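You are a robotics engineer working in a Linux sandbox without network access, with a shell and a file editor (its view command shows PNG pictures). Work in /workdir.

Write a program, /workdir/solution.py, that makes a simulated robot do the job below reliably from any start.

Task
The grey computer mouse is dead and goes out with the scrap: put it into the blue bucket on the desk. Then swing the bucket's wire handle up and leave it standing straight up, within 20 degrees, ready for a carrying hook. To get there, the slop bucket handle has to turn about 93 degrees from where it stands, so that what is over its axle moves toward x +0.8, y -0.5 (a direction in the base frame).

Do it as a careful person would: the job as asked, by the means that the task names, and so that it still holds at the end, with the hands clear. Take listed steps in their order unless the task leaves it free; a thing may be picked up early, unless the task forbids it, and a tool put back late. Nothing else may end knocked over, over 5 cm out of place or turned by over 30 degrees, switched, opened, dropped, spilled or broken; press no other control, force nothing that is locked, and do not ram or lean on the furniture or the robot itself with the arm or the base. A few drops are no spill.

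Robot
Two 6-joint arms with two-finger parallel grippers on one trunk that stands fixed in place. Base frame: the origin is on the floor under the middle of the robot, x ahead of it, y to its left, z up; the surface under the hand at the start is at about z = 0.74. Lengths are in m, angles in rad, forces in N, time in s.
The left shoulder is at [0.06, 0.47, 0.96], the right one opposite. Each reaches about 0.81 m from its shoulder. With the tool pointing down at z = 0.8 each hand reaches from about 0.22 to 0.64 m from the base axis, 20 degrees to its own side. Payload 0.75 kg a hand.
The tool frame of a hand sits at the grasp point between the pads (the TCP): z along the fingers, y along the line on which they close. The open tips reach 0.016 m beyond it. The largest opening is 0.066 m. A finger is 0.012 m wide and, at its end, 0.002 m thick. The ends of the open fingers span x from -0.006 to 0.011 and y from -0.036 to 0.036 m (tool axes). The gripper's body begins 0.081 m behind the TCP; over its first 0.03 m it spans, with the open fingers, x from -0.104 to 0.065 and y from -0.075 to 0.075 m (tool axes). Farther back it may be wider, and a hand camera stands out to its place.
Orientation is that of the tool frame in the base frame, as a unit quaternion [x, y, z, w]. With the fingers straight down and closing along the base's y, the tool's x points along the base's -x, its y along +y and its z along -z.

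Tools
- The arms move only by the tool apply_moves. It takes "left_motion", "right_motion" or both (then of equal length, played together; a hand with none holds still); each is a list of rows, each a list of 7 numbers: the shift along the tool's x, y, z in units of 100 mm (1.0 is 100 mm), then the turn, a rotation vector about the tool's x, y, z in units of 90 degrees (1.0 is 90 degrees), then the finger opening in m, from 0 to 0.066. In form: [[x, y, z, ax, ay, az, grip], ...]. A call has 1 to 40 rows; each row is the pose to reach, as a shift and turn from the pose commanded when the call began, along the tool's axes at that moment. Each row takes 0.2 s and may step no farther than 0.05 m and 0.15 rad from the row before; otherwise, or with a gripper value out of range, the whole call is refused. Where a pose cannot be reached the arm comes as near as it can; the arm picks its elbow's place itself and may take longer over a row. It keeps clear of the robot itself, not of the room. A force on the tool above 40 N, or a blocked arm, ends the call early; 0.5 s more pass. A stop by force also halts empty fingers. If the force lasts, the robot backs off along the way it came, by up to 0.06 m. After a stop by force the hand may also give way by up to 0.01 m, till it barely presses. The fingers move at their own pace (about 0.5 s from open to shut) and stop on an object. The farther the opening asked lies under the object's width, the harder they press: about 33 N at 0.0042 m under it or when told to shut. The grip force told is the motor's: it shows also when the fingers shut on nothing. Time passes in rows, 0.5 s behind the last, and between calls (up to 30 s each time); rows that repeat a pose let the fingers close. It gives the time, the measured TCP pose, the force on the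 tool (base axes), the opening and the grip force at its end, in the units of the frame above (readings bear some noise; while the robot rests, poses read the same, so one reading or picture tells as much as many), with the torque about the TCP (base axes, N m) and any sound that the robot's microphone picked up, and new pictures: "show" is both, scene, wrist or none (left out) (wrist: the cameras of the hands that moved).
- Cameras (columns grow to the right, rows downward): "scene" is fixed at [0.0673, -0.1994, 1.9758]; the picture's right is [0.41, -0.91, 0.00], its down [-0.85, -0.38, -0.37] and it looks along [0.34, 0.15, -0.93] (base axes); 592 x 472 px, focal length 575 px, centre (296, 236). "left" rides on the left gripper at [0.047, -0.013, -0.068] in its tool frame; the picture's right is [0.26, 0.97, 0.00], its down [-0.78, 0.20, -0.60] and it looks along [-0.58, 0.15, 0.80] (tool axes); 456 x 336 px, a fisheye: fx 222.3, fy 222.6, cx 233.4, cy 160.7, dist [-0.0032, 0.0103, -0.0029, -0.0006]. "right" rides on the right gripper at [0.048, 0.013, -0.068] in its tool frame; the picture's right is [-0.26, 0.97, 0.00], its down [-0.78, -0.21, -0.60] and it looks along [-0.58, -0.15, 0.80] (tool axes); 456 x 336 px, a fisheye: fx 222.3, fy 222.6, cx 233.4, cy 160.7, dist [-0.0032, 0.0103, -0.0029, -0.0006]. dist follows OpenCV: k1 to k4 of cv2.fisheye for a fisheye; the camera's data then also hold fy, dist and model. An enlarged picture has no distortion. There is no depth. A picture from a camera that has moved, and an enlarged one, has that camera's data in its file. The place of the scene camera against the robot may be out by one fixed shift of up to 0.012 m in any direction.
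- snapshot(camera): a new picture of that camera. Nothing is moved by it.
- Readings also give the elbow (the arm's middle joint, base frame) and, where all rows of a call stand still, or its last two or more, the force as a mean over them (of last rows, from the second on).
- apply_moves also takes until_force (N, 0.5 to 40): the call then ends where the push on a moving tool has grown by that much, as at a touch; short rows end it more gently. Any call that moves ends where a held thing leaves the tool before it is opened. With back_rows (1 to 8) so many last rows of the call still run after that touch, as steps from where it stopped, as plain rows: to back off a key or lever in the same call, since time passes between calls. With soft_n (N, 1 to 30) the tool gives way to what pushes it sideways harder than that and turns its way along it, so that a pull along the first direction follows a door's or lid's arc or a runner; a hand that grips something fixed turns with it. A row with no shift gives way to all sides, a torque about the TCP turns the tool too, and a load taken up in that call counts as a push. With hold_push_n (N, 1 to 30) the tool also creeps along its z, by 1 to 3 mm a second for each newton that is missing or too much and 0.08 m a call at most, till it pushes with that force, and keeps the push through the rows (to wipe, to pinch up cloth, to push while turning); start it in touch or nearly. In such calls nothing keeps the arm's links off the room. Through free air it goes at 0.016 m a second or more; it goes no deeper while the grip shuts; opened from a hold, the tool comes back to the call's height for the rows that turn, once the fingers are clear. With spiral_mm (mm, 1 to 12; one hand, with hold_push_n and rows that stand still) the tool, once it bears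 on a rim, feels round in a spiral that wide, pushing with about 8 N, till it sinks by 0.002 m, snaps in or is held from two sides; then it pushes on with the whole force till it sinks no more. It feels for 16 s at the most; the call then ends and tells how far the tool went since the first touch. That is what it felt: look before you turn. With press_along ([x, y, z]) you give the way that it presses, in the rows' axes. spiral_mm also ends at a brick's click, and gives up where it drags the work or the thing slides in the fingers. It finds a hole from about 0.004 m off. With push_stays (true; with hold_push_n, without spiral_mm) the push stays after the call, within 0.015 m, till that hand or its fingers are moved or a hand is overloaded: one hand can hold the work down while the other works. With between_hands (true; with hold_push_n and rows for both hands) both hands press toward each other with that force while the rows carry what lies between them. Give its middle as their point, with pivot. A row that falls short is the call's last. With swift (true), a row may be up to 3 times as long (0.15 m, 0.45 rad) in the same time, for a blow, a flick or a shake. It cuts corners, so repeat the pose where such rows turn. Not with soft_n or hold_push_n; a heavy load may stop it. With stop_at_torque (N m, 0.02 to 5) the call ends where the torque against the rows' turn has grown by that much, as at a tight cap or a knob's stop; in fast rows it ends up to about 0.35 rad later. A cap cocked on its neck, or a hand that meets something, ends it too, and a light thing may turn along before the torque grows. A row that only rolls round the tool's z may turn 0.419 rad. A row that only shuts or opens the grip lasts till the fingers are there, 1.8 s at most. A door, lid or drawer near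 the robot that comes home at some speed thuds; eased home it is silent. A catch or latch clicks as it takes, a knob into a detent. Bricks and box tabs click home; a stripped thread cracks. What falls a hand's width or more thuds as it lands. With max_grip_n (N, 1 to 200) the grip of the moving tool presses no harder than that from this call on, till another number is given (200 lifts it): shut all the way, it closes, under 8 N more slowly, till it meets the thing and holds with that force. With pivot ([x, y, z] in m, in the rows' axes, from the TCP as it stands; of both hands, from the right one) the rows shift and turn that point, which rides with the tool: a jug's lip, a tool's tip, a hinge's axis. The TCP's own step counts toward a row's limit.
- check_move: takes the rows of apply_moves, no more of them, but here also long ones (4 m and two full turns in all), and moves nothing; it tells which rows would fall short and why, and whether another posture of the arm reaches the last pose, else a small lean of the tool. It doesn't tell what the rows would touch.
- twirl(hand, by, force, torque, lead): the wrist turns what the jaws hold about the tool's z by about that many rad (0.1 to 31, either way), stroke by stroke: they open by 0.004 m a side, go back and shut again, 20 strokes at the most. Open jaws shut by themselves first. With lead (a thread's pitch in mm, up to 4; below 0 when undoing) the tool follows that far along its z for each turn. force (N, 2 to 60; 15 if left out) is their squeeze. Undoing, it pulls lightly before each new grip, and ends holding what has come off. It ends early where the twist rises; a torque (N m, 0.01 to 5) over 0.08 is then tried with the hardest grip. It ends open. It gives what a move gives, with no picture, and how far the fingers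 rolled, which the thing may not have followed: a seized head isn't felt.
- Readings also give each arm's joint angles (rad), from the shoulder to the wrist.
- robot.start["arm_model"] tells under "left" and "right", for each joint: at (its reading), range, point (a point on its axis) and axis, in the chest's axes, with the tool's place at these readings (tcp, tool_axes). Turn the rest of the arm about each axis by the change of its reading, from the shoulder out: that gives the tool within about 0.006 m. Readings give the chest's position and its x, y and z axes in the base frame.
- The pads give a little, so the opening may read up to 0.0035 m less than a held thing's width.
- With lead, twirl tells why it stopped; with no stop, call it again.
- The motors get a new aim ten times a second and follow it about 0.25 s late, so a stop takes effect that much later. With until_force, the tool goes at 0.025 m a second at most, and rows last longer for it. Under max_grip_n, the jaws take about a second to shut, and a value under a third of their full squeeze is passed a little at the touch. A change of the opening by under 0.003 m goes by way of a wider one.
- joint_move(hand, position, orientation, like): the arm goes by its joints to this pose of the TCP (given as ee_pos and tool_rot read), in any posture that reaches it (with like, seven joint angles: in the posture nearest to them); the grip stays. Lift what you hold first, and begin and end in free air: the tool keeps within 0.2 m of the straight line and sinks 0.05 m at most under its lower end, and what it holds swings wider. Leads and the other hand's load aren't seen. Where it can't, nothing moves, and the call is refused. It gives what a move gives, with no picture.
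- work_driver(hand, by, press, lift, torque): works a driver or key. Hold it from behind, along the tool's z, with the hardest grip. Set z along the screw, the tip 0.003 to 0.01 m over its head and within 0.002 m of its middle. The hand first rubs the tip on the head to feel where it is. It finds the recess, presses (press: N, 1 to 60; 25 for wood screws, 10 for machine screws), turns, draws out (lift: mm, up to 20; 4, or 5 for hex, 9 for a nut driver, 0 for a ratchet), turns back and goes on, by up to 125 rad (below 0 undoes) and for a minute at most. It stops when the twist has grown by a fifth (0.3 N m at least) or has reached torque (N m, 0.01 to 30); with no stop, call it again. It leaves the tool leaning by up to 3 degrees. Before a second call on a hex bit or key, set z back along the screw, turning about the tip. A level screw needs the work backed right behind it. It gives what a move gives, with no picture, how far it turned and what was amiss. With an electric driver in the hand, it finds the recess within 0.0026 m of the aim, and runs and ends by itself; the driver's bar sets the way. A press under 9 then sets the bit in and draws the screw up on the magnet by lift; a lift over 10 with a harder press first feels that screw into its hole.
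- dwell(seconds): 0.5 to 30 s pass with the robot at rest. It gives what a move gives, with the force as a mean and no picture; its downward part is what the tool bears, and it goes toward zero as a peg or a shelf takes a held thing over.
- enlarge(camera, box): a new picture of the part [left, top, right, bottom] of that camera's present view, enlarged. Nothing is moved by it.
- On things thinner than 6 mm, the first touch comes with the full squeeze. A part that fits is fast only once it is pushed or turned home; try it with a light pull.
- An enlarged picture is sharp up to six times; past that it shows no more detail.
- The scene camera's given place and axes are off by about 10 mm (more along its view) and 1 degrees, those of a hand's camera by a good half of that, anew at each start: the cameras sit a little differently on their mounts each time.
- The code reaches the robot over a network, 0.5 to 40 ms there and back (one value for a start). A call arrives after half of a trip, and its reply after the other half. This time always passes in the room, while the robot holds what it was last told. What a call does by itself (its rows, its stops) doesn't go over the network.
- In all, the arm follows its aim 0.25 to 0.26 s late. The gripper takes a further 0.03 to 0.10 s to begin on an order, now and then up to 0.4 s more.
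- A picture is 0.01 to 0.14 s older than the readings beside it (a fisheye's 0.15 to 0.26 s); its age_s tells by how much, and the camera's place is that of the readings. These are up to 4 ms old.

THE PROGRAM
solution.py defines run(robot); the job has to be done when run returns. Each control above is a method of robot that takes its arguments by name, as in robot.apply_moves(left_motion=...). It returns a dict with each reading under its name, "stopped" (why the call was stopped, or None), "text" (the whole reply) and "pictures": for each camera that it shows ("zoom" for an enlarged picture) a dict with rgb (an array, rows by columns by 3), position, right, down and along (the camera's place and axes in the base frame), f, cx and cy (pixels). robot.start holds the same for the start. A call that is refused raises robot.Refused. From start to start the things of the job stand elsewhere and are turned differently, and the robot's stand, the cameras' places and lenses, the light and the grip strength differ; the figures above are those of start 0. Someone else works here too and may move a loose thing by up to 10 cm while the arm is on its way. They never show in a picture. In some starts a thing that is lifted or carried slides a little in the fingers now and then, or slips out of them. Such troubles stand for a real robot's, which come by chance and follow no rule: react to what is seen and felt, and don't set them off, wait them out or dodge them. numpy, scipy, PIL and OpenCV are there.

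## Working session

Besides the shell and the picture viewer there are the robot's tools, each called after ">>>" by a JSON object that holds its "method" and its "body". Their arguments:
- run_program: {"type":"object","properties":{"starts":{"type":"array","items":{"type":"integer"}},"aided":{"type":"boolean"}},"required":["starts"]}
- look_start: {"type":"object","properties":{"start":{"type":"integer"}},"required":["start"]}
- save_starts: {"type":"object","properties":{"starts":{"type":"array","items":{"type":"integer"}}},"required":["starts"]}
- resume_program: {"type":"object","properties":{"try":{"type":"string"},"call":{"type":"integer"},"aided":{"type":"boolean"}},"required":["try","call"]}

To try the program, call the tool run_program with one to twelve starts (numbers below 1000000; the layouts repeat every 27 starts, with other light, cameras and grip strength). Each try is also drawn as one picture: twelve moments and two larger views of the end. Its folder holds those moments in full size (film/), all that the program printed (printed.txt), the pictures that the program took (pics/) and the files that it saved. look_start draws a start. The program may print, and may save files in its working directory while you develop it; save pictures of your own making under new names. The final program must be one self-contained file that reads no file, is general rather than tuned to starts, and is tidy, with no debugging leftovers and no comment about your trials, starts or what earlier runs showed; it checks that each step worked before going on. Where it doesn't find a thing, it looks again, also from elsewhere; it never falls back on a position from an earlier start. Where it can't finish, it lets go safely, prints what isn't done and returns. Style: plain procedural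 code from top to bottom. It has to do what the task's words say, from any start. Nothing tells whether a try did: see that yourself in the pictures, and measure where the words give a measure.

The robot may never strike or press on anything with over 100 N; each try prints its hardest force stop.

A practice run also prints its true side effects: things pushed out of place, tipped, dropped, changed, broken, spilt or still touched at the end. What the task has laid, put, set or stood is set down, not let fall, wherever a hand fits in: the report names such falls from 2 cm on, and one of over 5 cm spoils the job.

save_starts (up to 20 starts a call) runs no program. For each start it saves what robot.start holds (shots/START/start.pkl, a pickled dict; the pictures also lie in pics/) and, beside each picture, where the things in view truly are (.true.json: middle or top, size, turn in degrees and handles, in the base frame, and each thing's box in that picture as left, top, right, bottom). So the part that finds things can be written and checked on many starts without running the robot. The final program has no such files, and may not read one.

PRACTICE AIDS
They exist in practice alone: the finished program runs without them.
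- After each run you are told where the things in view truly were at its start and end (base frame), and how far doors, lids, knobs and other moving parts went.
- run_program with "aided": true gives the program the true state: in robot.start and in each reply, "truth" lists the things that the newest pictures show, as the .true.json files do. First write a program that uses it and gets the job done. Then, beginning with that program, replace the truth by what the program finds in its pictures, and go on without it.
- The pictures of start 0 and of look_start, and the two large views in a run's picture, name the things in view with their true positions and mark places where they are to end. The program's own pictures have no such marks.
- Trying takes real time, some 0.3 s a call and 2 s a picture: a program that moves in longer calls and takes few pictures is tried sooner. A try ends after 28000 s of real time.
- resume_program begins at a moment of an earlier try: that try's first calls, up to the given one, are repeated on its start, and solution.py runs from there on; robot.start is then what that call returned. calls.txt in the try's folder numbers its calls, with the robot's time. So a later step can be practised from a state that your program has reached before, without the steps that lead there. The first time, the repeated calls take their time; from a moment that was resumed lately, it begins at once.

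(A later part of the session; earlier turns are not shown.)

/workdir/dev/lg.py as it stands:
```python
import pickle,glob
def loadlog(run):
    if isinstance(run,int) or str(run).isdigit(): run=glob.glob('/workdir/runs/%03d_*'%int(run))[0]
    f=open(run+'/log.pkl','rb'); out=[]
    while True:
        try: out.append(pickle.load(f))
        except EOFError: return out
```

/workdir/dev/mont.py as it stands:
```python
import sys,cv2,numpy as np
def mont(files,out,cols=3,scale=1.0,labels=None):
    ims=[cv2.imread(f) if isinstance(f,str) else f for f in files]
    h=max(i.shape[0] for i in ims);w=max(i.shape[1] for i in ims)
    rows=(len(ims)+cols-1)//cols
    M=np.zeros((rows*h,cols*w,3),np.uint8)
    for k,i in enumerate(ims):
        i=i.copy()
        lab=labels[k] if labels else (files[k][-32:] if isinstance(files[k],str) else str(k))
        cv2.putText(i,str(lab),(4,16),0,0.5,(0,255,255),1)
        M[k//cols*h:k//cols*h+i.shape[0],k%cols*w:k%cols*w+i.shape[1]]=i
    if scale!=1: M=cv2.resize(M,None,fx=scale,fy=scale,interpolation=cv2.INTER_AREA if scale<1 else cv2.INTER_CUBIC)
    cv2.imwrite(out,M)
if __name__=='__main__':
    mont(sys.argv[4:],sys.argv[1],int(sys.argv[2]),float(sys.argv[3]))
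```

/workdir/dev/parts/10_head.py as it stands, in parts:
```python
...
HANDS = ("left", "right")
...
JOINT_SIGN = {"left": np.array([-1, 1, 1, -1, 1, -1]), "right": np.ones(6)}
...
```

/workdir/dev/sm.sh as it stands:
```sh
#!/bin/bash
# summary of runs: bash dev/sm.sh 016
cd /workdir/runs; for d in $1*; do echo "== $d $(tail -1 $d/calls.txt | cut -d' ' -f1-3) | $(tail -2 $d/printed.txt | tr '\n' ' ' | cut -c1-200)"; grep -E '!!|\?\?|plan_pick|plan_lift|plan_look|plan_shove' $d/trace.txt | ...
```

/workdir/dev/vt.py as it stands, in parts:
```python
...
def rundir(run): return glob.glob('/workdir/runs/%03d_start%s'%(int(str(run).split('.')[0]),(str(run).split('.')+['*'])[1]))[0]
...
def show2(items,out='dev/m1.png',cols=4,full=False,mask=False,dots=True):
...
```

>>> {"method": "run_program", "body": {"starts": [9,16,17,13,18,19,22,23], "aided": true}}

```text
start 9: the program ran to its end; ended at 300 s after 172 calls; force stops 0; side effects: none; picture: runs/022_start9/film.png
truly, at the start (base frame, m): grey mouse middle [0.51, -0.33, 0.762], turned -118.0 degrees; slop bucket middle [0.433, 0.125, 0.872], turned -18.0 degrees; slop bucket handle middle [0.392, -0.001, 0.978], turned to 93.0 degrees (shut 93.0, open -93.0); grey headphones middle [0.52, -0.585, 1.121], turned -90.0 degrees; computer music button middle [0.376, 0.569, 0.788], slid to -0.0 (shut 0.0, open 0.003); computer backup button middle [0.376, 0.611, 0.788], slid to -0.0 (shut 0.0, open 0.003); red memory card middle [0.23, 0.51, 0.759], turned -90.0 degrees; blue memory card middle [0.21, 0.51, 0.759], turned -90.0 degrees; memory card rack middle [0.25, 0.51, 0.747], turned -90.0 degrees; computer write button middle [0.376, 0.653, 0.788], slid to -0.0 (shut 0.0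, open 0.003); computer middle [0.45, 0.61, 0.785], turned -90.0 degrees
truly, at the end (base frame, m): grey mouse middle [0.465, 0.148, 0.763], turned 116.0 degrees; slop bucket middle [0.434, 0.126, 0.872], turned -18.0 degrees; slop bucket handle middle [0.433, 0.123, 1.118], turned to 1.2 degrees (shut 93.0, open -93.0); grey headphones middle [0.52, -0.585, 1.121], turned -90.0 degrees; blue memory card middle [0.21, 0.51, 0.759], turned -90.0 degrees; red memory card middle [0.23, 0.51, 0.759], turned -90.0 degrees; memory card rack middle [0.25, 0.51, 0.747], turned -90.0 degrees; computer middle [0.45, 0.61, 0.785], turned -90.0 degrees; mouse mat middle [0.443, -0.228, 0.741], turned -180.0 degrees
truly, parts that move: slop bucket handle turns from 93 (shut) to -93 (open) degrees: 93 at the start, 1.2 to 93 on the way, 1.2 at the end; computer music button slides from 0 (shut) to 3 (open) mm: -0 at the start, -0 to -0 on the way, -0 at the end; computer backup button slides from 0 (shut) to 3 (open) mm: -0 at the start, -0 to -0 on the way, -0 at the end; computer write button slides from 0 (shut) to 3 (open) mm: -0 at the start, -0 to -0 on the way, -0 at the end; curved monitor power switch turns from 0 (shut) to 24 (open) degrees: 24 at the start, 24 to 24 on the way, 24 at the end; channel two fader slides from 0 (shut) to 55 (open) mm: -0 at the start, -0 to -0 on the way, -0 at the end; channel one fader slides from 0 (shut) to 55 (open) mm: -0 at the start, -0 to -0 on the way, -0 at the end; channel one pan knob turns from 0 (shut) to 240 (open) degrees: 120 at the start, 120 to 120 on the way, 120 at the end
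The mouse lies in the bucket and the handle stands upright.

start 16: the program ran to its end; ended at 144 s after 95 calls; force stops 0; side effects: none; picture: runs/022_start16/film.png
truly, at the start (base frame, m): grey mouse middle [0.51, -0.335, 0.762], turned -118.0 degrees; slop bucket middle [0.474, 0.119, 0.872], turned 45.0 degrees; slop bucket handle middle [0.567, 0.025, 0.978], turned to 93.0 degrees (shut 93.0, open -93.0); grey headphones middle [0.52, -0.635, 1.121], turned -90.0 degrees; computer music button middle [0.376, 0.519, 0.788], slid to -0.0 (shut 0.0, open 0.003); computer backup button middle [0.376, 0.561, 0.788], slid to -0.0 (shut 0.0, open 0.003); computer write button middle [0.376, 0.603, 0.788], slid to -0.0 (shut 0.0, open 0.003); blue memory card middle [0.21, 0.46, 0.759], turned -90.0 degrees; memory card rack middle [0.25, 0.46, 0.747], turned -90.0 degrees; computer power button middle [0.376, 0.645, 0.788], slid to -0.0 (shut 0.0, open 0.003); computer middle [0.45, 0.56, 0.785], turned -90.0 degrees
truly, at the end (base frame, m): grey mouse middle [0.423, -0.117, 0.762], turned 50.0 degrees; slop bucket middle [0.474, 0.119, 0.872], turned 45.0 degrees; slop bucket handle middle [0.567, 0.025, 0.978], turned to 93.0 degrees (shut 93.0, open -93.0); grey headphones middle [0.52, -0.635, 1.121], turned -90.0 degrees; computer backup button middle [0.376, 0.561, 0.788], slid to -0.0 (shut 0.0, open 0.003); computer write button middle [0.376, 0.603, 0.788], slid to -0.0 (shut 0.0, open 0.003); computer music button middle [0.376, 0.519, 0.788], slid to -0.0 (shut 0.0, open 0.003); computer power button middle [0.376, 0.645, 0.788], slid to -0.0 (shut 0.0, open 0.003); red memory card middle [0.23, 0.46, 0.759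], turned -90.0 degrees; blue memory card middle [0.21, 0.46, 0.759], turned -90.0 degrees; black memory card middle [0.25, 0.46, 0.759], turned -90.0 degrees; green memory card middle [0.27, 0.46, 0.759], turned -90.0 degrees; white memory card middle [0.29, 0.46, 0.759], turned -90.0 degrees; memory card rack middle [0.25, 0.46, 0.747], turned -90.0 degrees; computer middle [0.45, 0.56, 0.785], turned -90.0 degrees; mouse mat middle [0.443, -0.233, 0.741], turned -180.0 degrees
truly, parts that move: slop bucket handle turns from 93 (shut) to -93 (open) degrees: 93 at the start, 93 to 93 on the way, 93 at the end; computer music button slides from 0 (shut) to 3 (open) mm: -0 at the start, -0 to -0 on the way, -0 at the end; computer backup button slides from 0 (shut) to 3 (open) mm: -0 at the start, -0 to -0 on the way, -0 at the end; computer write button slides from 0 (shut) to 3 (open) mm: -0 at the start, -0 to -0 on the way, -0 at the end; computer power button slides from 0 (shut) to 3 (open) mm: -0 at the start, -0 to -0 on the way, -0 at the end
Not done: put the mouse into the bucket and stand the handle up (the mouse lies where no hand can take it).

start 17: the program ran to its end; ended at 341 s after 240 calls; force stops 0; side effects: none; picture: runs/022_start17/film.png
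truly, at the start (base frame, m): grey mouse middle [0.541, -0.402, 0.762], turned -118.0 degrees; slop bucket middle [0.474, 0.104, 0.872], turned -64.0 degrees; slop bucket handle middle [0.354, 0.047, 0.978], turned to 93.0 degrees (shut 93.0, open -93.0); grey headphones middle [0.52, -0.685, 1.121], turned -90.0 degrees; computer music button middle [0.376, 0.469, 0.788], slid to -0.0 (shut 0.0, open 0.003); computer backup button middle [0.376, 0.511, 0.788], slid to -0.0 (shut 0.0, open 0.003); computer write button middle [0.376, 0.553, 0.788], slid to -0.0 (shut 0.0, open 0.003); computer power button middle [0.376, 0.595, 0.788], slid to -0.0 (shut 0.0, open 0.003); white memory card middle [0.29, 0.41, 0.759], turned -90.0 degrees; green memory card middle [0.27, 0.41, 0.759], turned -90.0 degrees; black memory card middle [0.25, 0.41, 0.759], turned -90.0 degrees; red memory card middle [0.23, 0.41, 0.759], turned -90.0 degrees; blue memory card middle [0.21, 0.41, 0.759], turned -90.0 degrees; computer middle [0.45, 0.51, 0.785], turned -90.0 degrees; memory card rack middle [0.25, 0.41, 0.747], turned -90.0 degrees
truly, at the end (base frame, m): grey mouse middle [0.495, 0.125, 0.763], turned 133.0 degrees; slop bucket middle [0.475, 0.104, 0.872], turned -64.0 degrees; slop bucket handle middle [0.47, 0.102, 1.118], turned to 2.1 degrees (shut 93.0, open -93.0); grey headphones middle [0.52, -0.685, 1.121], turned -90.0 degrees; computer music button middle [0.376, 0.469, 0.788], slid to -0.0 (shut 0.0, open 0.003); microphone middle [0.396, -0.72, 1.338], turned to 0.0 degrees (shut 0.0, open 80.0); red memory card middle [0.23, 0.41, 0.759], turned -90.0 degrees; blue memory card middle [0.21, 0.41, 0.759], turned -90.0 degrees; black memory card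 middle [0.25, 0.41, 0.759], turned -90.0 degrees; green memory card middle [0.27, 0.41, 0.759], turned -90.0 degrees; white memory card middle [0.29, 0.41, 0.759], turned -90.0 degrees; mouse mat middle [0.474, -0.3, 0.741], turned -180.0 degrees; memory card rack middle [0.25, 0.41, 0.747], turned -90.0 degrees; computer middle [0.45, 0.51, 0.785], turned -90.0 degrees
truly, parts that move: slop bucket handle turns from 93 (shut) to -93 (open) degrees: 93 at the start, 2.1 to 93 on the way, 2.1 at the end; computer music button slides from 0 (shut) to 3 (open) mm: -0 at the start, -0 to -0 on the way, -0 at the end; computer backup button slides from 0 (shut) to 3 (open) mm: -0 at the start, -0 to -0 on the way, -0 at the end; computer write button slides from 0 (shut) to 3 (open) mm: -0 at the start, -0 to -0 on the way, -0 at the end; computer power button slides from 0 (shut) to 3 (open) mm: -0 at the start, -0 to -0 on the way, -0 at the end; curved monitor power switch turns from 0 (shut) to 24 (open) degrees: 24 at the start, 24 to 24 on the way, 24 at the end; microphone turns from 0 (shut) to 80 (open) degrees: 0 at the start, 0 to 0 on the way, 0 at the end
The mouse lies in the bucket and the handle stands upright.

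start 13: the program ran to its end; ended at 215 s after 141 calls; force stops 0; side effects: none; picture: runs/022_start13/film.png
truly, at the start (base frame, m): grey mouse middle [0.537, -0.402, 0.762], turned -118.0 degrees; slop bucket middle [0.461, 0.122, 0.872], turned 139.0 degrees; slop bucket handle middle [0.548, 0.222, 0.978], turned to 93.0 degrees (shut 93.0, open -93.0); grey headphones middle [0.52, -0.685, 1.121], turned -90.0 degrees; computer music button middle [0.376, 0.469, 0.788], slid to -0.0 (shut 0.0, open 0.003); computer backup button middle [0.376, 0.511, 0.788], slid to -0.0 (shut 0.0, open 0.003); computer write button middle [0.376, 0.553, 0.788], slid to -0.0 (shut 0.0, open 0.003); computer power button middle [0.376, 0.595, 0.788], slid to -0.0 (shut 0.0, open 0.003); white memory card middle [0.29, 0.41, 0.759], turned -90.0 degrees; green memory card middle [0.27, 0.41, 0.759], turned -90.0 degrees; black memory card middle [0.25, 0.41, 0.759], turned -90.0 degrees; red memory card middle [0.23, 0.41, 0.759], turned -90.0 degrees; blue memory card middle [0.21, 0.41, 0.759], turned -90.0 degrees; computer middle [0.45, 0.51, 0.785], turned -90.0 degrees; memory card rack middle [0.25, 0.41, 0.747], turned -90.0 degrees
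truly, at the end (base frame, m): grey mouse middle [0.475, 0.13, 0.763], turned 101.0 degrees; slop bucket middle [0.461, 0.121, 0.872], turned 139.0 degrees; slop bucket handle middle [0.464, 0.125, 1.118], turned to 2.1 degrees (shut 93.0, open -93.0); grey headphones middle [0.52, -0.685, 1.121], turned -90.0 degrees; computer write button middle [0.376, 0.553, 0.788], slid to -0.0 (shut 0.0, open 0.003); computer backup button middle [0.376, 0.511, 0.788], slid to -0.0 (shut 0.0, open 0.003); computer music button middle [0.376, 0.469, 0.788], slid to -0.0 (shut 0.0, open 0.003); blue memory card middle [0.21, 0.41, 0.759], turned -90.0 degrees; red memory card middle [0.23, 0.41, 0.759], turned -90.0 degrees; black memory card middle [0.25, 0.41, 0.759], turned -90.0 degrees; mouse mat middle [0.47, -0.3, 0.741], turned 180.0 degrees; green memory card middle [0.27, 0.41, 0.759], turned -90.0 degrees; microphone middle [0.396, -0.72, 1.338], turned to 0.0 degrees (shut 0.0, open 80.0); white memory card middle [0.29, 0.41, 0.759], turned -90.0 degrees; memory card rack middle [0.25, 0.41, 0.747], turned -90.0 degrees; computer middle [0.45, 0.51, 0.785], turned -90.0 degrees
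truly, parts that move: slop bucket handle turns from 93 (shut) to -93 (open) degrees: 93 at the start, 2.1 to 93 on the way, 2.1 at the end; computer music button slides from 0 (shut) to 3 (open) mm: -0 at the start, -0 to -0 on the way, -0 at the end; computer backup button slides from 0 (shut) to 3 (open) mm: -0 at the start, -0 to -0 on the way, -0 at the end; computer write button slides from 0 (shut) to 3 (open) mm: -0 at the start, -0 to -0 on the way, -0 at the end; computer power button slides from 0 (shut) to 3 (open) mm: -0 at the start, -0 to -0 on the way, -0 at the end; curved monitor power switch turns from 0 (shut) to 24 (open) degrees: 24 at the start, 24 to 24 on the way, 24 at the end; microphone turns from 0 (shut) to 80 (open) degrees: 0 at the start, 0 to 0 on the way, 0 at the end
The mouse lies in the bucket and the handle stands upright.

start 18: the program ran to its end; ended at 194 s after 126 calls; force stops 0; side effects: none; picture: runs/022_start18/film.png
truly, at the start (base frame, m): grey mouse middle [0.553, -0.402, 0.762], turned -118.0 degrees; slop bucket middle [0.46, 0.085, 0.872], turned -24.0 degrees; slop bucket handle middle [0.407, -0.037, 0.978], turned to 93.0 degrees (shut 93.0, open -93.0); grey headphones middle [0.52, -0.685, 1.121], turned -90.0 degrees; computer music button middle [0.376, 0.469, 0.788], slid to -0.0 (shut 0.0, open 0.003); computer backup button middle [0.376, 0.511, 0.788], slid to -0.0 (shut 0.0, open 0.003); computer write button middle [0.376, 0.553, 0.788], slid to -0.0 (shut 0.0, open 0.003); computer power button middle [0.376, 0.595, 0.788], slid to -0.0 (shut 0.0, open 0.003); white memory card middle [0.29, 0.41, 0.759], turned -90.0 degrees; red memory card middle [0.23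, 0.41, 0.759], turned -90.0 degrees; blue memory card middle [0.21, 0.41, 0.759], turned -90.0 degrees; computer middle [0.45, 0.51, 0.785], turned -90.0 degrees; memory card rack middle [0.25, 0.41, 0.747], turned -90.0 degrees
truly, at the end (base frame, m): grey mouse middle [0.475, 0.085, 0.763], turned 91.0 degrees; slop bucket middle [0.461, 0.085, 0.872], turned -23.0 degrees; slop bucket handle middle [0.46, 0.082, 1.118], turned to 1.5 degrees (shut 93.0, open -93.0); grey headphones middle [0.52, -0.685, 1.121], turned -90.0 degrees; blue memory card middle [0.21, 0.41, 0.759], turned -90.0 degrees; red memory card middle [0.23, 0.41, 0.759], turned -90.0 degrees; black memory card middle [0.25, 0.41, 0.759], turned -90.0 degrees; green memory card middle [0.27, 0.41, 0.759], turned -90.0 degrees; white memory card middle [0.29, 0.41, 0.759], turned -90.0 degrees; memory card rack middle [0.25, 0.41, 0.747], turned -90.0 degrees; mouse mat middle [0.486, -0.3, 0.741], turned -180.0 degrees; computer middle [0.45, 0.51, 0.785], turned -90.0 degrees
truly, parts that move: slop bucket handle turns from 93 (shut) to -93 (open) degrees: 93 at the start, 1.5 to 93 on the way, 1.5 at the end; computer music button slides from 0 (shut) to 3 (open) mm: -0 at the start, -0 to -0 on the way, -0 at the end; computer backup button slides from 0 (shut) to 3 (open) mm: -0 at the start, -0 to -0 on the way, -0 at the end; computer write button slides from 0 (shut) to 3 (open) mm: -0 at the start, -0 to -0 on the way, -0 at the end; computer power button slides from 0 (shut) to 3 (open) mm: -0 at the start, -0 to -0 on the way, -0 at the end; curved monitor power switch turns from 0 (shut) to 24 (open) degrees: 24 at the start, 24 to 24 on the way, 24 at the end
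The mouse lies in the bucket and the handle stands upright.

start 19: the program ran to its end; ended at 231 s after 163 calls; force stops 1, the hardest at 40 N; side effects: none; picture: runs/022_start19/film.png
truly, at the start (base frame, m): grey mouse middle [0.51, -0.33, 0.762], turned -118.0 degrees; slop bucket middle [0.419, 0.119, 0.872], turned -166.0 degrees; slop bucket handle middle [0.387, 0.248, 0.978], turned to 93.0 degrees (shut 93.0, open -93.0); grey headphones middle [0.52, -0.585, 1.121], turned -90.0 degrees; computer music button middle [0.376, 0.569, 0.788], slid to -0.0 (shut 0.0, open 0.003); white memory card middle [0.29, 0.51, 0.759], turned -90.0 degrees; green memory card middle [0.27, 0.51, 0.759], turned -90.0 degrees; computer backup button middle [0.376, 0.611, 0.788], slid to -0.0 (shut 0.0, open 0.003); blue memory card middle [0.21, 0.51, 0.759], turned -90.0 degrees; memory card rack middle [0.25, 0.51, 0.747], turned -90.0 degrees; computer write button middle [0.376, 0.653, 0.788], slid to -0.0 (shut 0.0, open 0.003); computer middle [0.45, 0.61, 0.785], turned -90.0 degrees; computer power button middle [0.376, 0.695, 0.788], slid to -0.0 (shut 0.0, open 0.003)
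truly, at the end (base frame, m): grey mouse middle [0.444, 0.099, 0.763], turned 71.0 degrees; slop bucket middle [0.42, 0.117, 0.872], turned -166.0 degrees; slop bucket handle middle [0.419, 0.118, 1.118], turned to 0.4 degrees (shut 93.0, open -93.0); grey headphones middle [0.52, -0.585, 1.121], turned -90.0 degrees; green memory card middle [0.27, 0.51, 0.759], turned -90.0 degrees; white memory card middle [0.29, 0.51, 0.759], turned -90.0 degrees; memory card rack middle [0.25, 0.51, 0.747], turned -90.0 degrees; mouse mat middle [0.443, -0.228, 0.741], turned 180.0 degrees; computer middle [0.45, 0.61, 0.785], turned -90.0 degrees
truly, parts that move: slop bucket handle turns from 93 (shut) to -93 (open) degrees: 93 at the start, 0.4 to 93 on the way, 0.4 at the end; computer music button slides from 0 (shut) to 3 (open) mm: -0 at the start, -0 to -0 on the way, -0 at the end; computer backup button slides from 0 (shut) to 3 (open) mm: -0 at the start, -0 to -0 on the way, -0 at the end; computer write button slides from 0 (shut) to 3 (open) mm: -0 at the start, -0 to -0 on the way, -0 at the end; computer power button slides from 0 (shut) to 3 (open) mm: -0 at the start, -0 to -0 on the way, -0 at the end; channel one fader slides from 0 (shut) to 55 (open) mm: -0 at the start, -0 to -0 on the way, -0 at the end; channel one pan knob turns from 0 (shut) to 240 (open) degrees: 120 at the start, 120 to 120 on the way, 120 at the end; microphone turns from 0 (shut) to 80 (open) degrees: 0 at the start, 0 to 0 on the way, 0 at the end
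The mouse lies in the bucket and the handle stands upright.

start 22: the program ran to its end; ended at 180 s after 121 calls; force stops 1, the hardest at 40 N; side effects: none; picture: runs/022_start22/film.png
truly, at the start (base frame, m): grey mouse middle [0.484, -0.402, 0.762], turned -118.0 degrees; slop bucket middle [0.444, 0.073, 0.872], turned 133.0 degrees; slop bucket handle middle [0.541, 0.163, 0.978], turned to 93.0 degrees (shut 93.0, open -93.0); grey headphones middle [0.52, -0.685, 1.121], turned -90.0 degrees; computer music button middle [0.376, 0.469, 0.788], slid to -0.0 (shut 0.0, open 0.003); computer backup button middle [0.376, 0.511, 0.788], slid to -0.0 (shut 0.0, open 0.003); computer write button middle [0.376, 0.553, 0.788], slid to -0.0 (shut 0.0, open 0.003); white memory card middle [0.29, 0.41, 0.759], turned -90.0 degrees; green memory card middle [0.27, 0.41, 0.759], turned -90.0 degrees; blue memory card middle [0.21, 0.41, 0.759], turned -90.0 degrees; computer middle [0.45, 0.51, 0.785], turned -90.0 degrees; memory card rack middle [0.25, 0.41, 0.747], turned -90.0 degrees
truly, at the end (base frame, m): grey mouse middle [0.458, 0.057, 0.763], turned 63.0 degrees; slop bucket middle [0.444, 0.073, 0.872], turned 133.0 degrees; slop bucket handle middle [0.445, 0.074, 1.118], turned to 0.7 degrees (shut 93.0, open -93.0); grey headphones middle [0.52, -0.685, 1.121], turned -90.0 degrees; mouse mat middle [0.417, -0.3, 0.741], turned 180.0 degrees; computer music button middle [0.376, 0.469, 0.788], slid to -0.0 (shut 0.0, open 0.003); blue memory card middle [0.21, 0.41, 0.759], turned -90.0 degrees; red memory card middle [0.23, 0.41, 0.759], turned -90.0 degrees; black memory card middle [0.25, 0.41, 0.759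], turned -90.0 degrees; green memory card middle [0.27, 0.41, 0.759], turned -90.0 degrees; white memory card middle [0.29, 0.41, 0.759], turned -90.0 degrees; microphone middle [0.396, -0.72, 1.338], turned to 0.0 degrees (shut 0.0, open 80.0); memory card rack middle [0.25, 0.41, 0.747], turned -90.0 degrees; computer middle [0.45, 0.51, 0.785], turned -90.0 degrees
truly, parts that move: slop bucket handle turns from 93 (shut) to -93 (open) degrees: 93 at the start, 0.7 to 93 on the way, 0.7 at the end; computer music button slides from 0 (shut) to 3 (open) mm: -0 at the start, -0 to -0 on the way, -0 at the end; computer backup button slides from 0 (shut) to 3 (open) mm: -0 at the start, -0 to -0 on the way, -0 at the end; computer write button slides from 0 (shut) to 3 (open) mm: -0 at the start, -0 to -0 on the way, -0 at the end; curved monitor power switch turns from 0 (shut) to 24 (open) degrees: 24 at the start, 24 to 24 on the way, 24 at the end; microphone turns from 0 (shut) to 80 (open) degrees: 0 at the start, 0 to 0 on the way, 0 at the end
The mouse lies in the bucket and the handle stands upright.

start 23: the program ran to its end; ended at 186 s after 131 calls; force stops 1, the hardest at 40 N; side effects: none; picture: runs/022_start23/film.png
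truly, at the start (base frame, m): grey mouse middle [0.51, -0.377, 0.762], turned -118.0 degrees; slop bucket middle [0.477, 0.099, 0.872], turned -136.0 degrees; slop bucket handle middle [0.385, 0.194, 0.978], turned to 93.0 degrees (shut 93.0, open -93.0); grey headphones middle [0.52, -0.635, 1.121], turned -90.0 degrees; computer music button middle [0.376, 0.519, 0.788], slid to -0.0 (shut 0.0, open 0.003); computer backup button middle [0.376, 0.561, 0.788], slid to -0.0 (shut 0.0, open 0.003); computer write button middle [0.376, 0.603, 0.788], slid to -0.0 (shut 0.0, open 0.003); red memory card middle [0.23, 0.46, 0.759], turned -90.0 degrees; blue memory card middle [0.21, 0.46, 0.759], turned -90.0 degrees; memory card rack middle [0.25, 0.46, 0.747], turned -90.0 degrees; computer middle [0.45, 0.56, 0.785], turned -90.0 degrees
truly, at the end (base frame, m): grey mouse middle [0.493, 0.074, 0.763], turned 74.0 degrees; slop bucket middle [0.479, 0.098, 0.872], turned -136.0 degrees; slop bucket handle middle [0.478, 0.098, 1.118], turned to 0.4 degrees (shut 93.0, open -93.0); grey headphones middle [0.52, -0.635, 1.121], turned -90.0 degrees; blue memory card middle [0.21, 0.46, 0.759], turned -90.0 degrees; red memory card middle [0.23, 0.46, 0.759], turned -90.0 degrees; white memory card middle [0.29, 0.46, 0.759], turned -90.0 degrees; memory card rack middle [0.25, 0.46, 0.747], turned -90.0 degrees; mouse mat middle [0.443, -0.275, 0.741], turned 180.0 degrees; computer middle [0.45, 0.56, 0.785], turned -90.0 degrees
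truly, parts that move: slop bucket handle turns from 93 (shut) to -93 (open) degrees: 93 at the start, 0.4 to 93 on the way, 0.4 at the end; computer music button slides from 0 (shut) to 3 (open) mm: -0 at the start, -0 to -0 on the way, -0 at the end; computer backup button slides from 0 (shut) to 3 (open) mm: -0 at the start, -0 to -0 on the way, -0 at the end; computer write button slides from 0 (shut) to 3 (open) mm: -0 at the start, -0 to -0 on the way, -0 at the end; channel two fader slides from 0 (shut) to 55 (open) mm: -0 at the start, -0 to -0 on the way, -0 at the end
The mouse lies in the bucket and the handle stands upright.
```

```bash
cd /workdir; W=175 bash dev/sm.sh 022
```

```text
== 022_start13 141 215.3 s | The mouse lies in the bucket and the handle stands upright. 
 plan_pick right tilt -40 side -0.2 room 0.026 [ 0.401 -0.141] from [ 0.526 -0.419 -0.487]
#25 34.9 move_mouse>pick>glide r 6 [ 0.552 -0.41 0.797] F [-4 -2 -1] w 0.0 !! stopped in row 6 (right hand): the held thing left the tool
 ?? glide failed right
 plan_pick right tilt -41 side -0.2 room 0.024 [ 0.407 -0.146] from [ 0.532 -0.412 -0.482]
 plan_pick left tilt 43 side -0.1 room 0.023 None from [ 0.411 -0.142 2.431]
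 plan_lift 0.026 left [12 27 15 -2] 2.4s
== 022_start16 95 143.7 s | Not done: put the mouse into the bucket and stand the handle up (the mouse lies where no hand can take it). 
 plan_pick right tilt -31 side -0.6 room 0.034 [ 0.42 -0.115] from [ 0.515 -0.321 -0.483]
 plan_pick left tilt 44 side -0.3 room 0.025 None from [ 0.422 -0.11 2.477]
#66 95.6 move_mouse>pick>glide l 5 [ 0.375 -0.094 0.8 ] F [0 1 0] w 0.0 !! stopped in row 5 (left hand): the held thing left the tool
 ?? glide failed left
 s31 scene mouse ?? MISS [0.32, 0.32, 0.27, 0.26, 'n177/207'] [ 0.525 0.553 0.761 -1.492 0.002] err [ 0.102 0.67 -0.001 2.348 0.002] 0.3s
 s32 scene mouse ?? MISS [0.29, 0.29, 0.29, 0.26, 'n235/235'] [ 0.415 -0.117 0.761 -0.694 0. ] err [-0.008 -0. -0.001 -3.138 0. ] 0.3s
 s33 scene mouse ?? MISS [0.24, 0.24, 0.23, 0.22, 'n212/219'] [0.463 0.19 0.761 0.177 0.001] err [ 0.04 0.307 -0.001 -2.267 0.001] 0.4s
 s34 scene mouse ?? MISS [0.22, 0.2, 0.0, 0.0, 'n72/232'] [ 0.502 -0.039 0.76 0.003 0.004] err [ 0.079 0.078 -0.002 -2.44 0.004] 0.2s
 plan_lookout 0.047 left [0.529 0.553 0.763]
 s35 left mouse ?? MISS [0.27, 0.15, 0.14, 0.14, 'n206/206'] [0.488 0.549 0.76 0. 0. ] err [ 0.065 0.666 -0.002 -2.443 0. ] 0.3s
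 plan_pick left tilt 4 side -0.2 room -0.018 None from [0.459 0.481 1.635]
 plan_shove None
== 022_start17 240 341.3 s | The mouse lies in the bucket and the handle stands upright. 
 plan_pick right tilt -41 side -0.3 room 0.024 [ 0.408 -0.145] from [ 0.53 -0.404 -0.493]
#26 37.9 move_mouse>set_down>travel>follow r 32 [ 0.497 -0.382 0.819] F [0 1 2] w 0.0 !! stopped in row 12 (right hand): the held thing left the tool
 ?? travel failed right [0.54 0.808 1.37 0.693 1.341 0.906]
 plan_pick right tilt -40 side -0.0 room 0.027 [ 0.403 -0.13 ] from [ 0.511 -0.389 -0.941]
#51 75.7 move_mouse>set_down>travel>follow r 24 [ 0.519 -0.361 0.817] F [6 4 1] w 0.0002 !! stopped in row 8 (right hand): the held thing left the tool
 ?? travel failed right [0.579 0.824 1.327 0.672 1.352 0.924]
 plan_pick right tilt -42 side -0.3 room 0.023 [ 0.413 -0.146] from [ 0.508 -0.381 -1.067]
 plan_pick left tilt 42 side -1.0 room 0.019 None from [ 0.423 -0.141 2.409]
#114 169.7 move_mouse>lay_in_bucket>over_bucket>hoist>follow l 10 [ 0.426 -0.158 0.885] F [ 6 -15 0] w 0.0001 !! stopped in row 9 (left hand): the held thing left the tool
 plan_pick left tilt 48 side -0.2 room 0.005 None from [ 0.424 -0.129 2.384]
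 plan_lift 0.028 left [-5 31 1 -1] 3.0s
 s90 left bucket ?? MISS [0.29, 0.29, 'n27/117'] [ 0.465 0.111 -2.728] err [-0.01 0.007 -0.04 ] 0.1s
== 022_start18 126 194.1 s | The mouse lies in the bucket and the handle stands upright. 
 plan_pick right tilt -46 side -0.7 room 0.013 [ 0.387 -0.157] from [ 0.553 -0.417 -0.481]
 plan_pick left tilt 40 side -1.0 room 0.024 None from [ 0.39 -0.16 2.508]
 plan_lift 0.025 left [-11 33 -35 181] 2.4s
== 022_start19 163 231.3 s | The mouse lies in the bucket and the handle stands upright. 
 plan_pick right tilt -35 side -0.2 room 0.034 [ 0.387 -0.133] from [ 0.513 -0.323 -0.489]
 plan_pick left tilt 41 side -0.6 room 0.023 None from [ 0.392 -0.133 2.571]
#60 90.4 move_mouse>lay_in_bucket>over_bucket>hoist>follow l 11 [ 0.396 -0.137 0.868] F [ 3 -6 5] w 0.0 !! stopped in row 7 (left hand): the held thing left the tool
 plan_pick left tilt 33 side -0.9 room 0.028 None from [ 0.378 -0.13 2.593]
#106 151.6 move_mouse>lay_in_bucket>over_bucket>hoist>follow l 13 [ 0.381 -0.149 0.959] F [0 4 2] w 0.0414 !! stopped in row 5 (left hand): the force on the tool passed its li
 plan_lift 0.026 left [ 0 35 -14 180] 3.4s
== 022_start22 121 179.9 s | The mouse lies in the bucket and the handle stands upright. 
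 plan_pick right tilt -33 side -0.3 room 0.034 [ 0.393 -0.162] from [ 0.49 -0.416 -0.496]
 plan_pick left tilt 40 side -0.6 room 0.018 None from [ 0.398 -0.161 2.622]
#63 93.2 move_mouse>lay_in_bucket>over_bucket>hoist>follow l 14 [ 0.392 -0.194 0.92 ] F [-3 8 0] w 0.0415 !! stopped in row 2 (left hand): the force on the tool passed its lim
 plan_lift 0.024 left [13 36 37 1] 2.4s
== 022_start23 131 185.9 s | The mouse lies in the bucket and the handle stands upright. 
 plan_pick right tilt -28 side -0.1 room 0.034 [ 0.38 -0.145] from [ 0.479 -0.375 -0.48 ]
 plan_pick left tilt 39 side -0.3 room 0.031 None from [ 0.385 -0.135 2.449]
#71 100.1 move_mouse>lay_in_bucket>over_bucket>hoist>follow l 13 [ 0.415 -0.168 0.913] F [ 1 -4 4] w 0.0411 !! stopped in row 3 (left hand): the force on the tool passed its l
 plan_lift 0.024 left [ 1 48 -3 179] 3.9s
== 022_start9 172 299.9 s | The mouse lies in the bucket and the handle stands upright. 
 s4 scene handle ?? MISS [0.2, 0.0, 'n24/124'] [-0.052] err [0.] 0.1s
 s5 scene handle ?? MISS [0.26, 0.2, 0.17, 0.0, 'n31/124'] [-0.052] err [0.] 0.1s
 s7 scene handle ?? MISS [0.37, 0.0, 'n44/124'] [-0.052] err [0.] 0.1s
 s8 scene handle ?? MISS [0.38, 0.22, 0.22, 0.19, 'n44/124'] [-0.052] err [0.] 0.2s
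 s10 scene mouse ?? MISS [0.27, 0.26, 0.26, 0.23, 'n220/220'] [ 0.214 -0.259 0.761 1.39 0.001] err [-0.296 0.071 -0.001 1.879 0.001] 0.4s
 s11 scene mouse ?? MISS [0.18, 0.17, 0.17, 0.16, 'n232/232'] [ 0.475 -0.416 0.761 -0.846 0.001] err [-0.035 -0.086 -0.001 -0.358 0.001] 0.4s
 s12 scene mouse ?? MISS [0.12, 0.11, 0.0, 0.0, 'n190/224'] [ 0.426 -0.08 0.76 2.994 0.003] err [-0.084 0.25 -0.002 -2.801 0.003] 0.3s
 s13 scene mouse ?? MISS [0.14, 0.11, 0.08, 0.0, 'n60/221'] [ 0.503 -0.009 0.761 0.64 0. ] err [-0.007 0.321 -0.001 1.129 0. ] 0.2s
 plan_lookout 0.069 right [ 0.21 -0.258 0.763]
 s15 right mouse ?? MISS [0.24, 0.24, 0.24, 0.21, 'n158/188'] [ 0.169 -0.263 0.76 0. 0. ] err [-0.341 0.067 -0.002 0.489 0. ] 0.3s
 s16 right mouse ?? MISS [0.3, 0.3, 0.29, 0.27, 'n243/243'] [ 0.169 -0.263 0.76 0. 0. ] err [-0.341 0.067 -0.002 0.489 0. ] 3.7s
 plan_lookout 0.081 left [0.434 0.137 0.763]
 s20 left mouse ?? MISS [0.24, 0.23, 0.22, 0.14, 'n232/232'] [0.393 0.133 0.76 0. 0. ] err [-0.117 0.463 -0.002 0.489 0. ] 0.3s
 s21 left mouse ?? MISS [0.27, 0.24, 0.24, 0.24, 'n209/220'] [0.393 0.133 0.76 0. 0. ] err [-0.117 0.463 -0.002 0.489 0. ] 3.4s
 plan_lookout 0.082 right [ 0.434 -0.053 0.763]
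 s23 right mouse ?? MISS [0.2, 0.16, 0.16, 0.15, 'n156/216'] [ 0.393 -0.057 0.76 0. 0. ] err [-0.117 0.273 -0.002 0.489 0. ] 0.4s
 s24 right mouse ?? MISS [0.25, 0.25, 0.24, 0.23, 'n170/196'] [ 0.393 -0.057 0.76 0. 0. ] err [-0.117 0.273 -0.002 0.489 0. ] 3.7s
 plan_lookout 0.082 left [0.434 0.327 0.763]
 s25 left mouse ?? MISS [0.21, 0.18, 0.16, 0.15, 'n209/209'] [0.393 0.323 0.76 0. 0. ] err [-0.117 0.653 -0.002 0.489 0. ] 0.4s
 s26 left mouse ?? MISS [0.24, 0.23, 0.19, 0.19, 'n201/207'] [0.393 0.323 0.76 0. 0. ] err [-0.117 0.653 -0.002 0.489 0. ] 3.9s
 plan_lookout 0.082 right [ 0.55 -0.136 0.763]
 s27 right mouse ?? MISS [0.22, 0.2, 0.2, 0.18, 'n157/203'] [ 0.509 -0.141 0.76 0. 0. ] err [-0.001 0.189 -0.002 0.489 0. ] 0.4s
 s28 right mouse ?? MISS [0.28, 0.26, 0.25, 0.24, 'n123/183'] [ 0.509 -0.141 0.76 0. 0. ] err [-0.001 0.189 -0.002 0.489 0. ] 4.1s
 plan_lookout 0.082 right [ 0.55 -0.386 0.763]
 s29 right mouse ?? MISS [0.3, 0.23, 0.21, 0.15, 'n160/183'] [ 0.509 -0.391 0.76 0. 0. ] err [-0.001 -0.061 -0.002 0.489 0. ] 0.4s
 plan_pick right tilt -34 side -0.3 room 0.034 [ 0.394 -0.124] from [ 0.507 -0.318 -0.465]
 plan_pick left tilt 40 side -0.8 room 0.031 None from [ 0.4 -0.12 2.485]
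 s51 left bucket ?? MISS [0.27, 0.27, 0.27, 0.05, 'n36/117'] [ 0.446 0.141 -1.98 ] err [ 0.013 0.016 -0.095] 0.1s
 s57 scene handle ?? MISS [0.33, 0.0, 'n44/124'] [-0.052] err [0.] 0.1s
 s58 scene handle ?? MISS [0.33, 0.22, 0.2, 0.0, 'n44/124'] [-0.052] err [0.] 0.1s
 s60 scene handle ?? MISS [0.34, 0.0, 'n44/124'] [-0.052] err [0.] 0.1s
 s61 scene handle ?? MISS [0.33, 0.21, 0.12, 0.11, 'n44/124'] [-0.052] err [0.] 0.1s
 plan_lift 0.026 left [ -9 34 -29 180] 2.4s
```

```bash
cd /workdir && python - <<'E'
exec(open('dev/vt.py').read())
show2([('22.16',[30,32,36]),('22.9',[9,11,29,30])],full=True)
for run,n0 in (('22.19',106),('22.22',63),('22.23',71)):
    for n,name,kw,r,st in loadlog(rundir(run)):
        if n in (n0-3,n0) and 'left_ee_pos' in r: print(run,n,np.delete(r['left_joint angles'],2)*JOINT_SIGN['left'],[l for l in r['text'].split('\n') if 'stopped' in l])
E
grep -E 's36|s30 ' runs/022_start16/trace.txt runs/022_start9/trace.txt
```

```text
22.19 103 [-1.143  1.009  0.574  0.257  0.986 -0.546] []
22.19 106 [-1.141  0.915  0.597  0.208  0.97  -0.494] ['stopped in row 5 (left hand): the force on the tool passed its limit at 40 N (the readings are from after the stop); the commanded pose is now the measured one']
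22.22 60 [-1.203  1.094  0.515  0.55   0.733 -0.852] []
22.22 63 [-1.201  1.089  0.513  0.557  0.726 -0.848] ['stopped in row 2 (left hand): the force on the tool passed its limit at 40 N (the readings are from after the stop); the commanded pose is now the measured one']
22.23 68 [-1.126  1.04   0.625  0.4    0.7   -0.59 ] []
22.23 71 [-1.129  1.002  0.67   0.396  0.663 -0.572] ['stopped in row 3 (left hand): the force on the tool passed its limit at 40 N (the readings are from after the stop); the commanded pose is now the measured one']
runs/022_start16/trace.txt:   s36 left mouse ok [0.41, 0.37, 0.3, 0.29, 'n140/182'] [0.459 0.481 0.761 1.635 0.003] err [ 0.036  0.598 -0.001 -0.808  0.003] 3.6s
runs/022_start9/trace.txt:   s30 right mouse ok [0.61, 0.6, 0.34, 0.34, 'n152/181'] [ 0.507 -0.318  0.76  -0.465  0.003] err [-0.003  0.012 -0.002  0.024  0.003] 3.8s
runs/022_start9/trace.txt:   s36 right mouse ok [0.64, 0.63, 0.63, 0.18, 'n218/218'] [ 0.4   -0.12   0.76   2.485  0.002] err [-0.004  0.003 -0.002 -0.011  0.002] 0.3s
```

View /workdir/dev/m1.png

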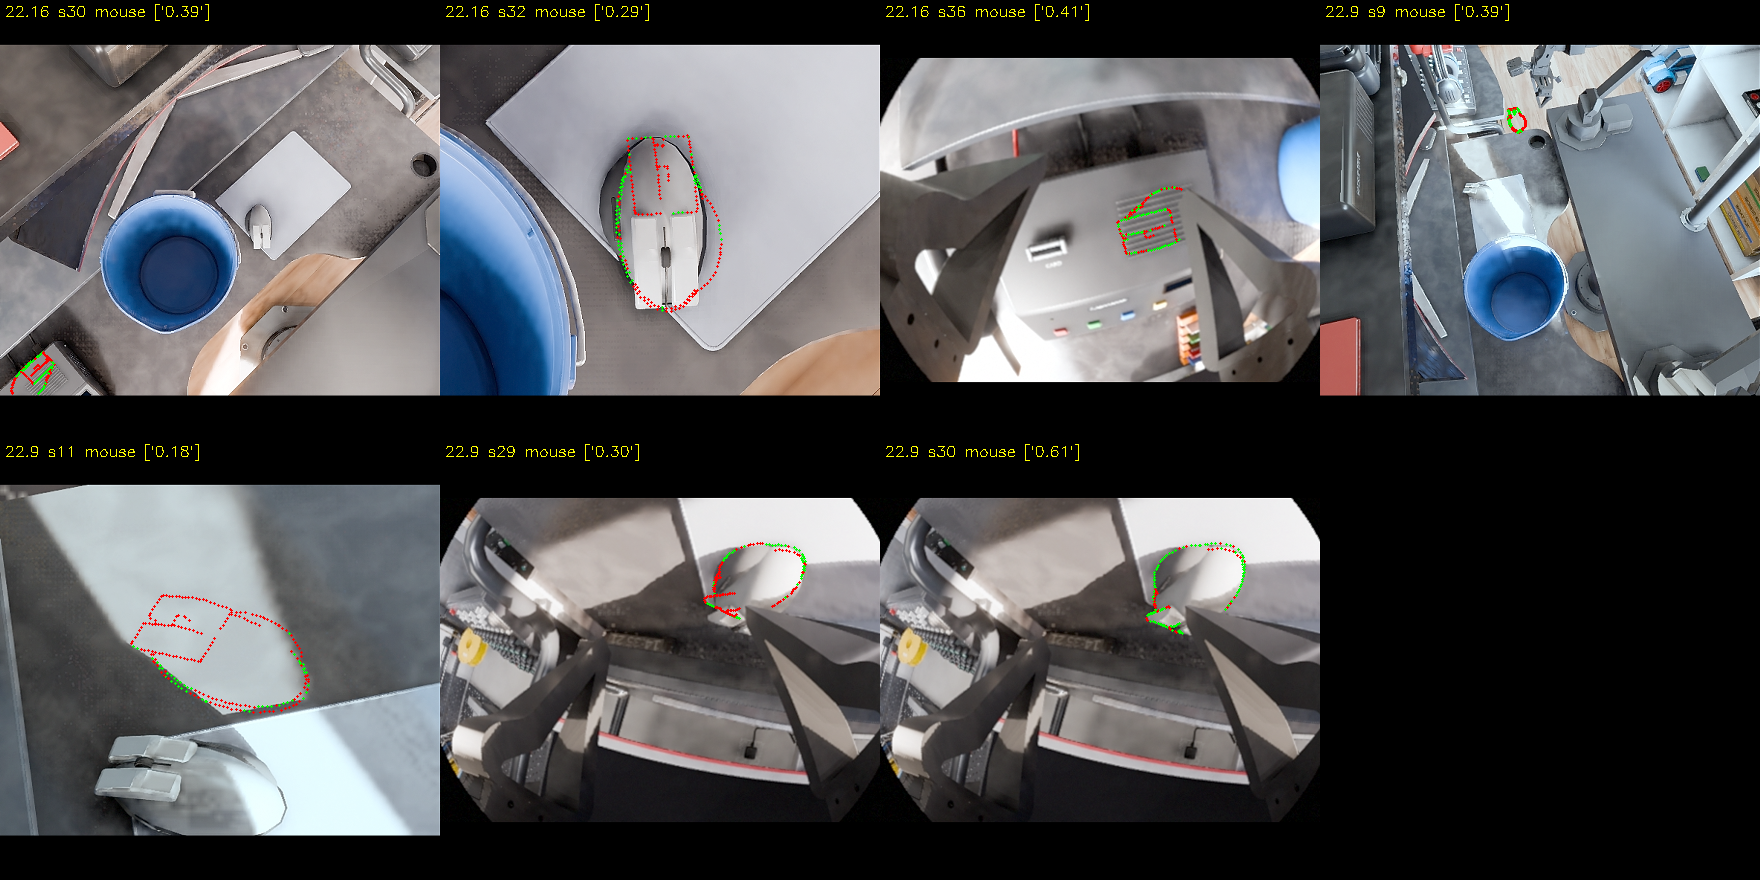

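```bash
cd /workdir && python - <<'E'
exec(open('dev/vt.py').read())
rows=[]
for d in sorted(glob.glob('runs/01[89]_*')+glob.glob('runs/02[12]_*')):
    prev=None
    for n,name,kw,r,st in loadlog(d):
        if 'left_ee_pos' not in r: continue
        for h in HANDS:
            if h+'_motion' in kw and prev:
                q0=np.delete(prev[h+'_joint angles'],2)*JOINT_SIGN[h]; q=np.delete(r[h+'_joint angles'],2)*JOINT_SIGN[h]
                if min(q[2],q0[2])<.8: rows.append((min(q[2],q0[2]),d[5:],n,h[0],st.split('>')[-2:],q0[1:3].round(2),q[1:3].round(2),int(np.linalg.norm(r[h+'_contact_force'])),'STOP' if 'passed its limit' in r['text'] else ''))
        prev=r
rows.sort(key=lambda r:r[0])
rows=[r for r in rows if r[6][0]<r[5][0]-.02 or r[-1]]
for r in rows[:45]: print(*r[1:])
E
```

```text
018_start8 116 r ['', 'glide'] [1.01 0.48] [0.73 0.98] 29 
022_start22 63 l ['hoist', 'follow'] [1.09 0.52] [1.09 0.51] 8 STOP
022_start22 66 l ['hoist', 'follow'] [1.09 0.51] [0.7  0.65] 36 
022_start18 70 l ['hoist', 'follow'] [1.11 0.57] [0.76 0.6 ] 12 
022_start19 106 l ['hoist', 'follow'] [1.01 0.58] [0.92 0.6 ] 4 STOP
022_start17 178 l ['hoist', 'follow'] [1.01 0.78] [0.77 0.59] 36 
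022_start18 73 l ['travel', 'follow'] [0.76 0.59] [0.4  0.91] 25 
022_start17 181 l ['travel', 'follow'] [0.77 0.6 ] [0.42 0.8 ] 14 
022_start19 109 l ['hoist', 'follow'] [0.92 0.6 ] [0.67 0.62] 12 
022_start18 123 l ['travel', 'follow'] [0.46 0.62] [-0.68  1.85] 10 
022_start19 112 l ['travel', 'follow'] [0.67 0.62] [0.22 1.25] 24 
022_start23 71 l ['hoist', 'follow'] [1.04 0.62] [1.   0.67] 5 STOP
022_start9 108 l ['hoist', 'follow'] [0.86 0.85] [0.75 0.62] 34 
022_start9 111 l ['travel', 'follow'] [0.74 0.62] [0.45 0.98] 27 
022_start9 169 l ['travel', 'follow'] [0.45 0.63] [-0.7   1.88] 10 
022_start18 102 l ['scoop', 'glide'] [0.91 0.63] [0.86 0.82] 21 
022_start13 93 l ['travel', 'follow'] [0.71 0.64] [0.31 1.05] 25 
022_start13 90 l ['hoist', 'follow'] [0.97 0.75] [0.71 0.64] 8 
018_start25 128 l ['lay_in_bucket', 'climb'] [0.86 0.68] [0.57 0.64] 11 
018_start25 131 l ['park', 'travel'] [0.57 0.64] [-0.71  1.92] 12 
018_start25 116 l ['lay_in_bucket', 'travel'] [0.75 0.65] [0.59 0.65] 3 
018_start14 125 l ['scoop', 'glide'] [0.84 0.65] [0.71 1.04] 26 
022_start22 69 l ['travel', 'follow'] [0.7  0.65] [0.35 1.02] 27 
018_start25 113 l ['lay_in_bucket', 'travel'] [0.91 0.79] [0.75 0.65] 12 
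022_start23 74 l ['hoist', 'follow'] [1.01 0.67] [0.7  0.65] 14 
022_start23 77 l ['travel', 'follow'] [0.7  0.65] [0.41 0.96] 26 
022_start18 110 l ['sweep', 'glide'] [0.83 0.66] [0.64 0.76] 8 
022_start9 153 l ['scoop', 'glide'] [0.85 0.83] [0.82 0.66] 32 
022_start9 156 l ['sweep', 'glide'] [0.82 0.66] [0.61 0.82] 19 
021_start16 155 l ['peer', 'travel'] [0.65 0.82] [0.58 0.69] 12 
021_start13 249 l ['peer', 'travel'] [0.67 0.79] [0.57 0.71] 35 
018_start8 106 r ['sweep', 'glide'] [0.96 0.72] [0.91 0.78] 9 
021_start13 546 l ['peer', 'travel'] [0.68 0.78] [0.56 0.74] 23 
018_start25 164 l ['swing_handle', 'glide'] [0.49 0.75] [0.4  0.93] 31 
018_start25 123 l ['lay_in_bucket'] [0.92 0.76] [0.88 0.96] 30 
021_start13 477 l ['peer', 'travel'] [0.68 0.77] [0.56 0.76] 35 
022_start18 113 l ['sweep', 'glide'] [0.64 0.76] [0.43 0.9 ] 28 
018_start14 96 l ['scoop', 'glide'] [0.72 0.77] [0.66 1.08] 26 
021_start13 399 l ['peer', 'travel'] [0.7  0.77] [0.61 0.77] 8 
021_start13 396 l ['peer', 'travel'] [0.85 0.97] [0.7  0.77] 10 
021_start13 474 l ['peer', 'travel'] [0.86 0.95] [0.69 0.78] 11 
021_start13 543 l ['peer', 'travel'] [0.86 0.94] [0.68 0.78] 11 
021_start11 75 l ['over_bucket', 'travel'] [0.51 0.8 ] [0.42 0.78] 11 
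018_start8 109 r ['sweep', 'glide'] [0.91 0.78] [0.86 0.8 ] 18 
018_start25 110 l ['lay_in_bucket', 'travel'] [1.03 0.9 ] [0.91 0.79] 9 
```

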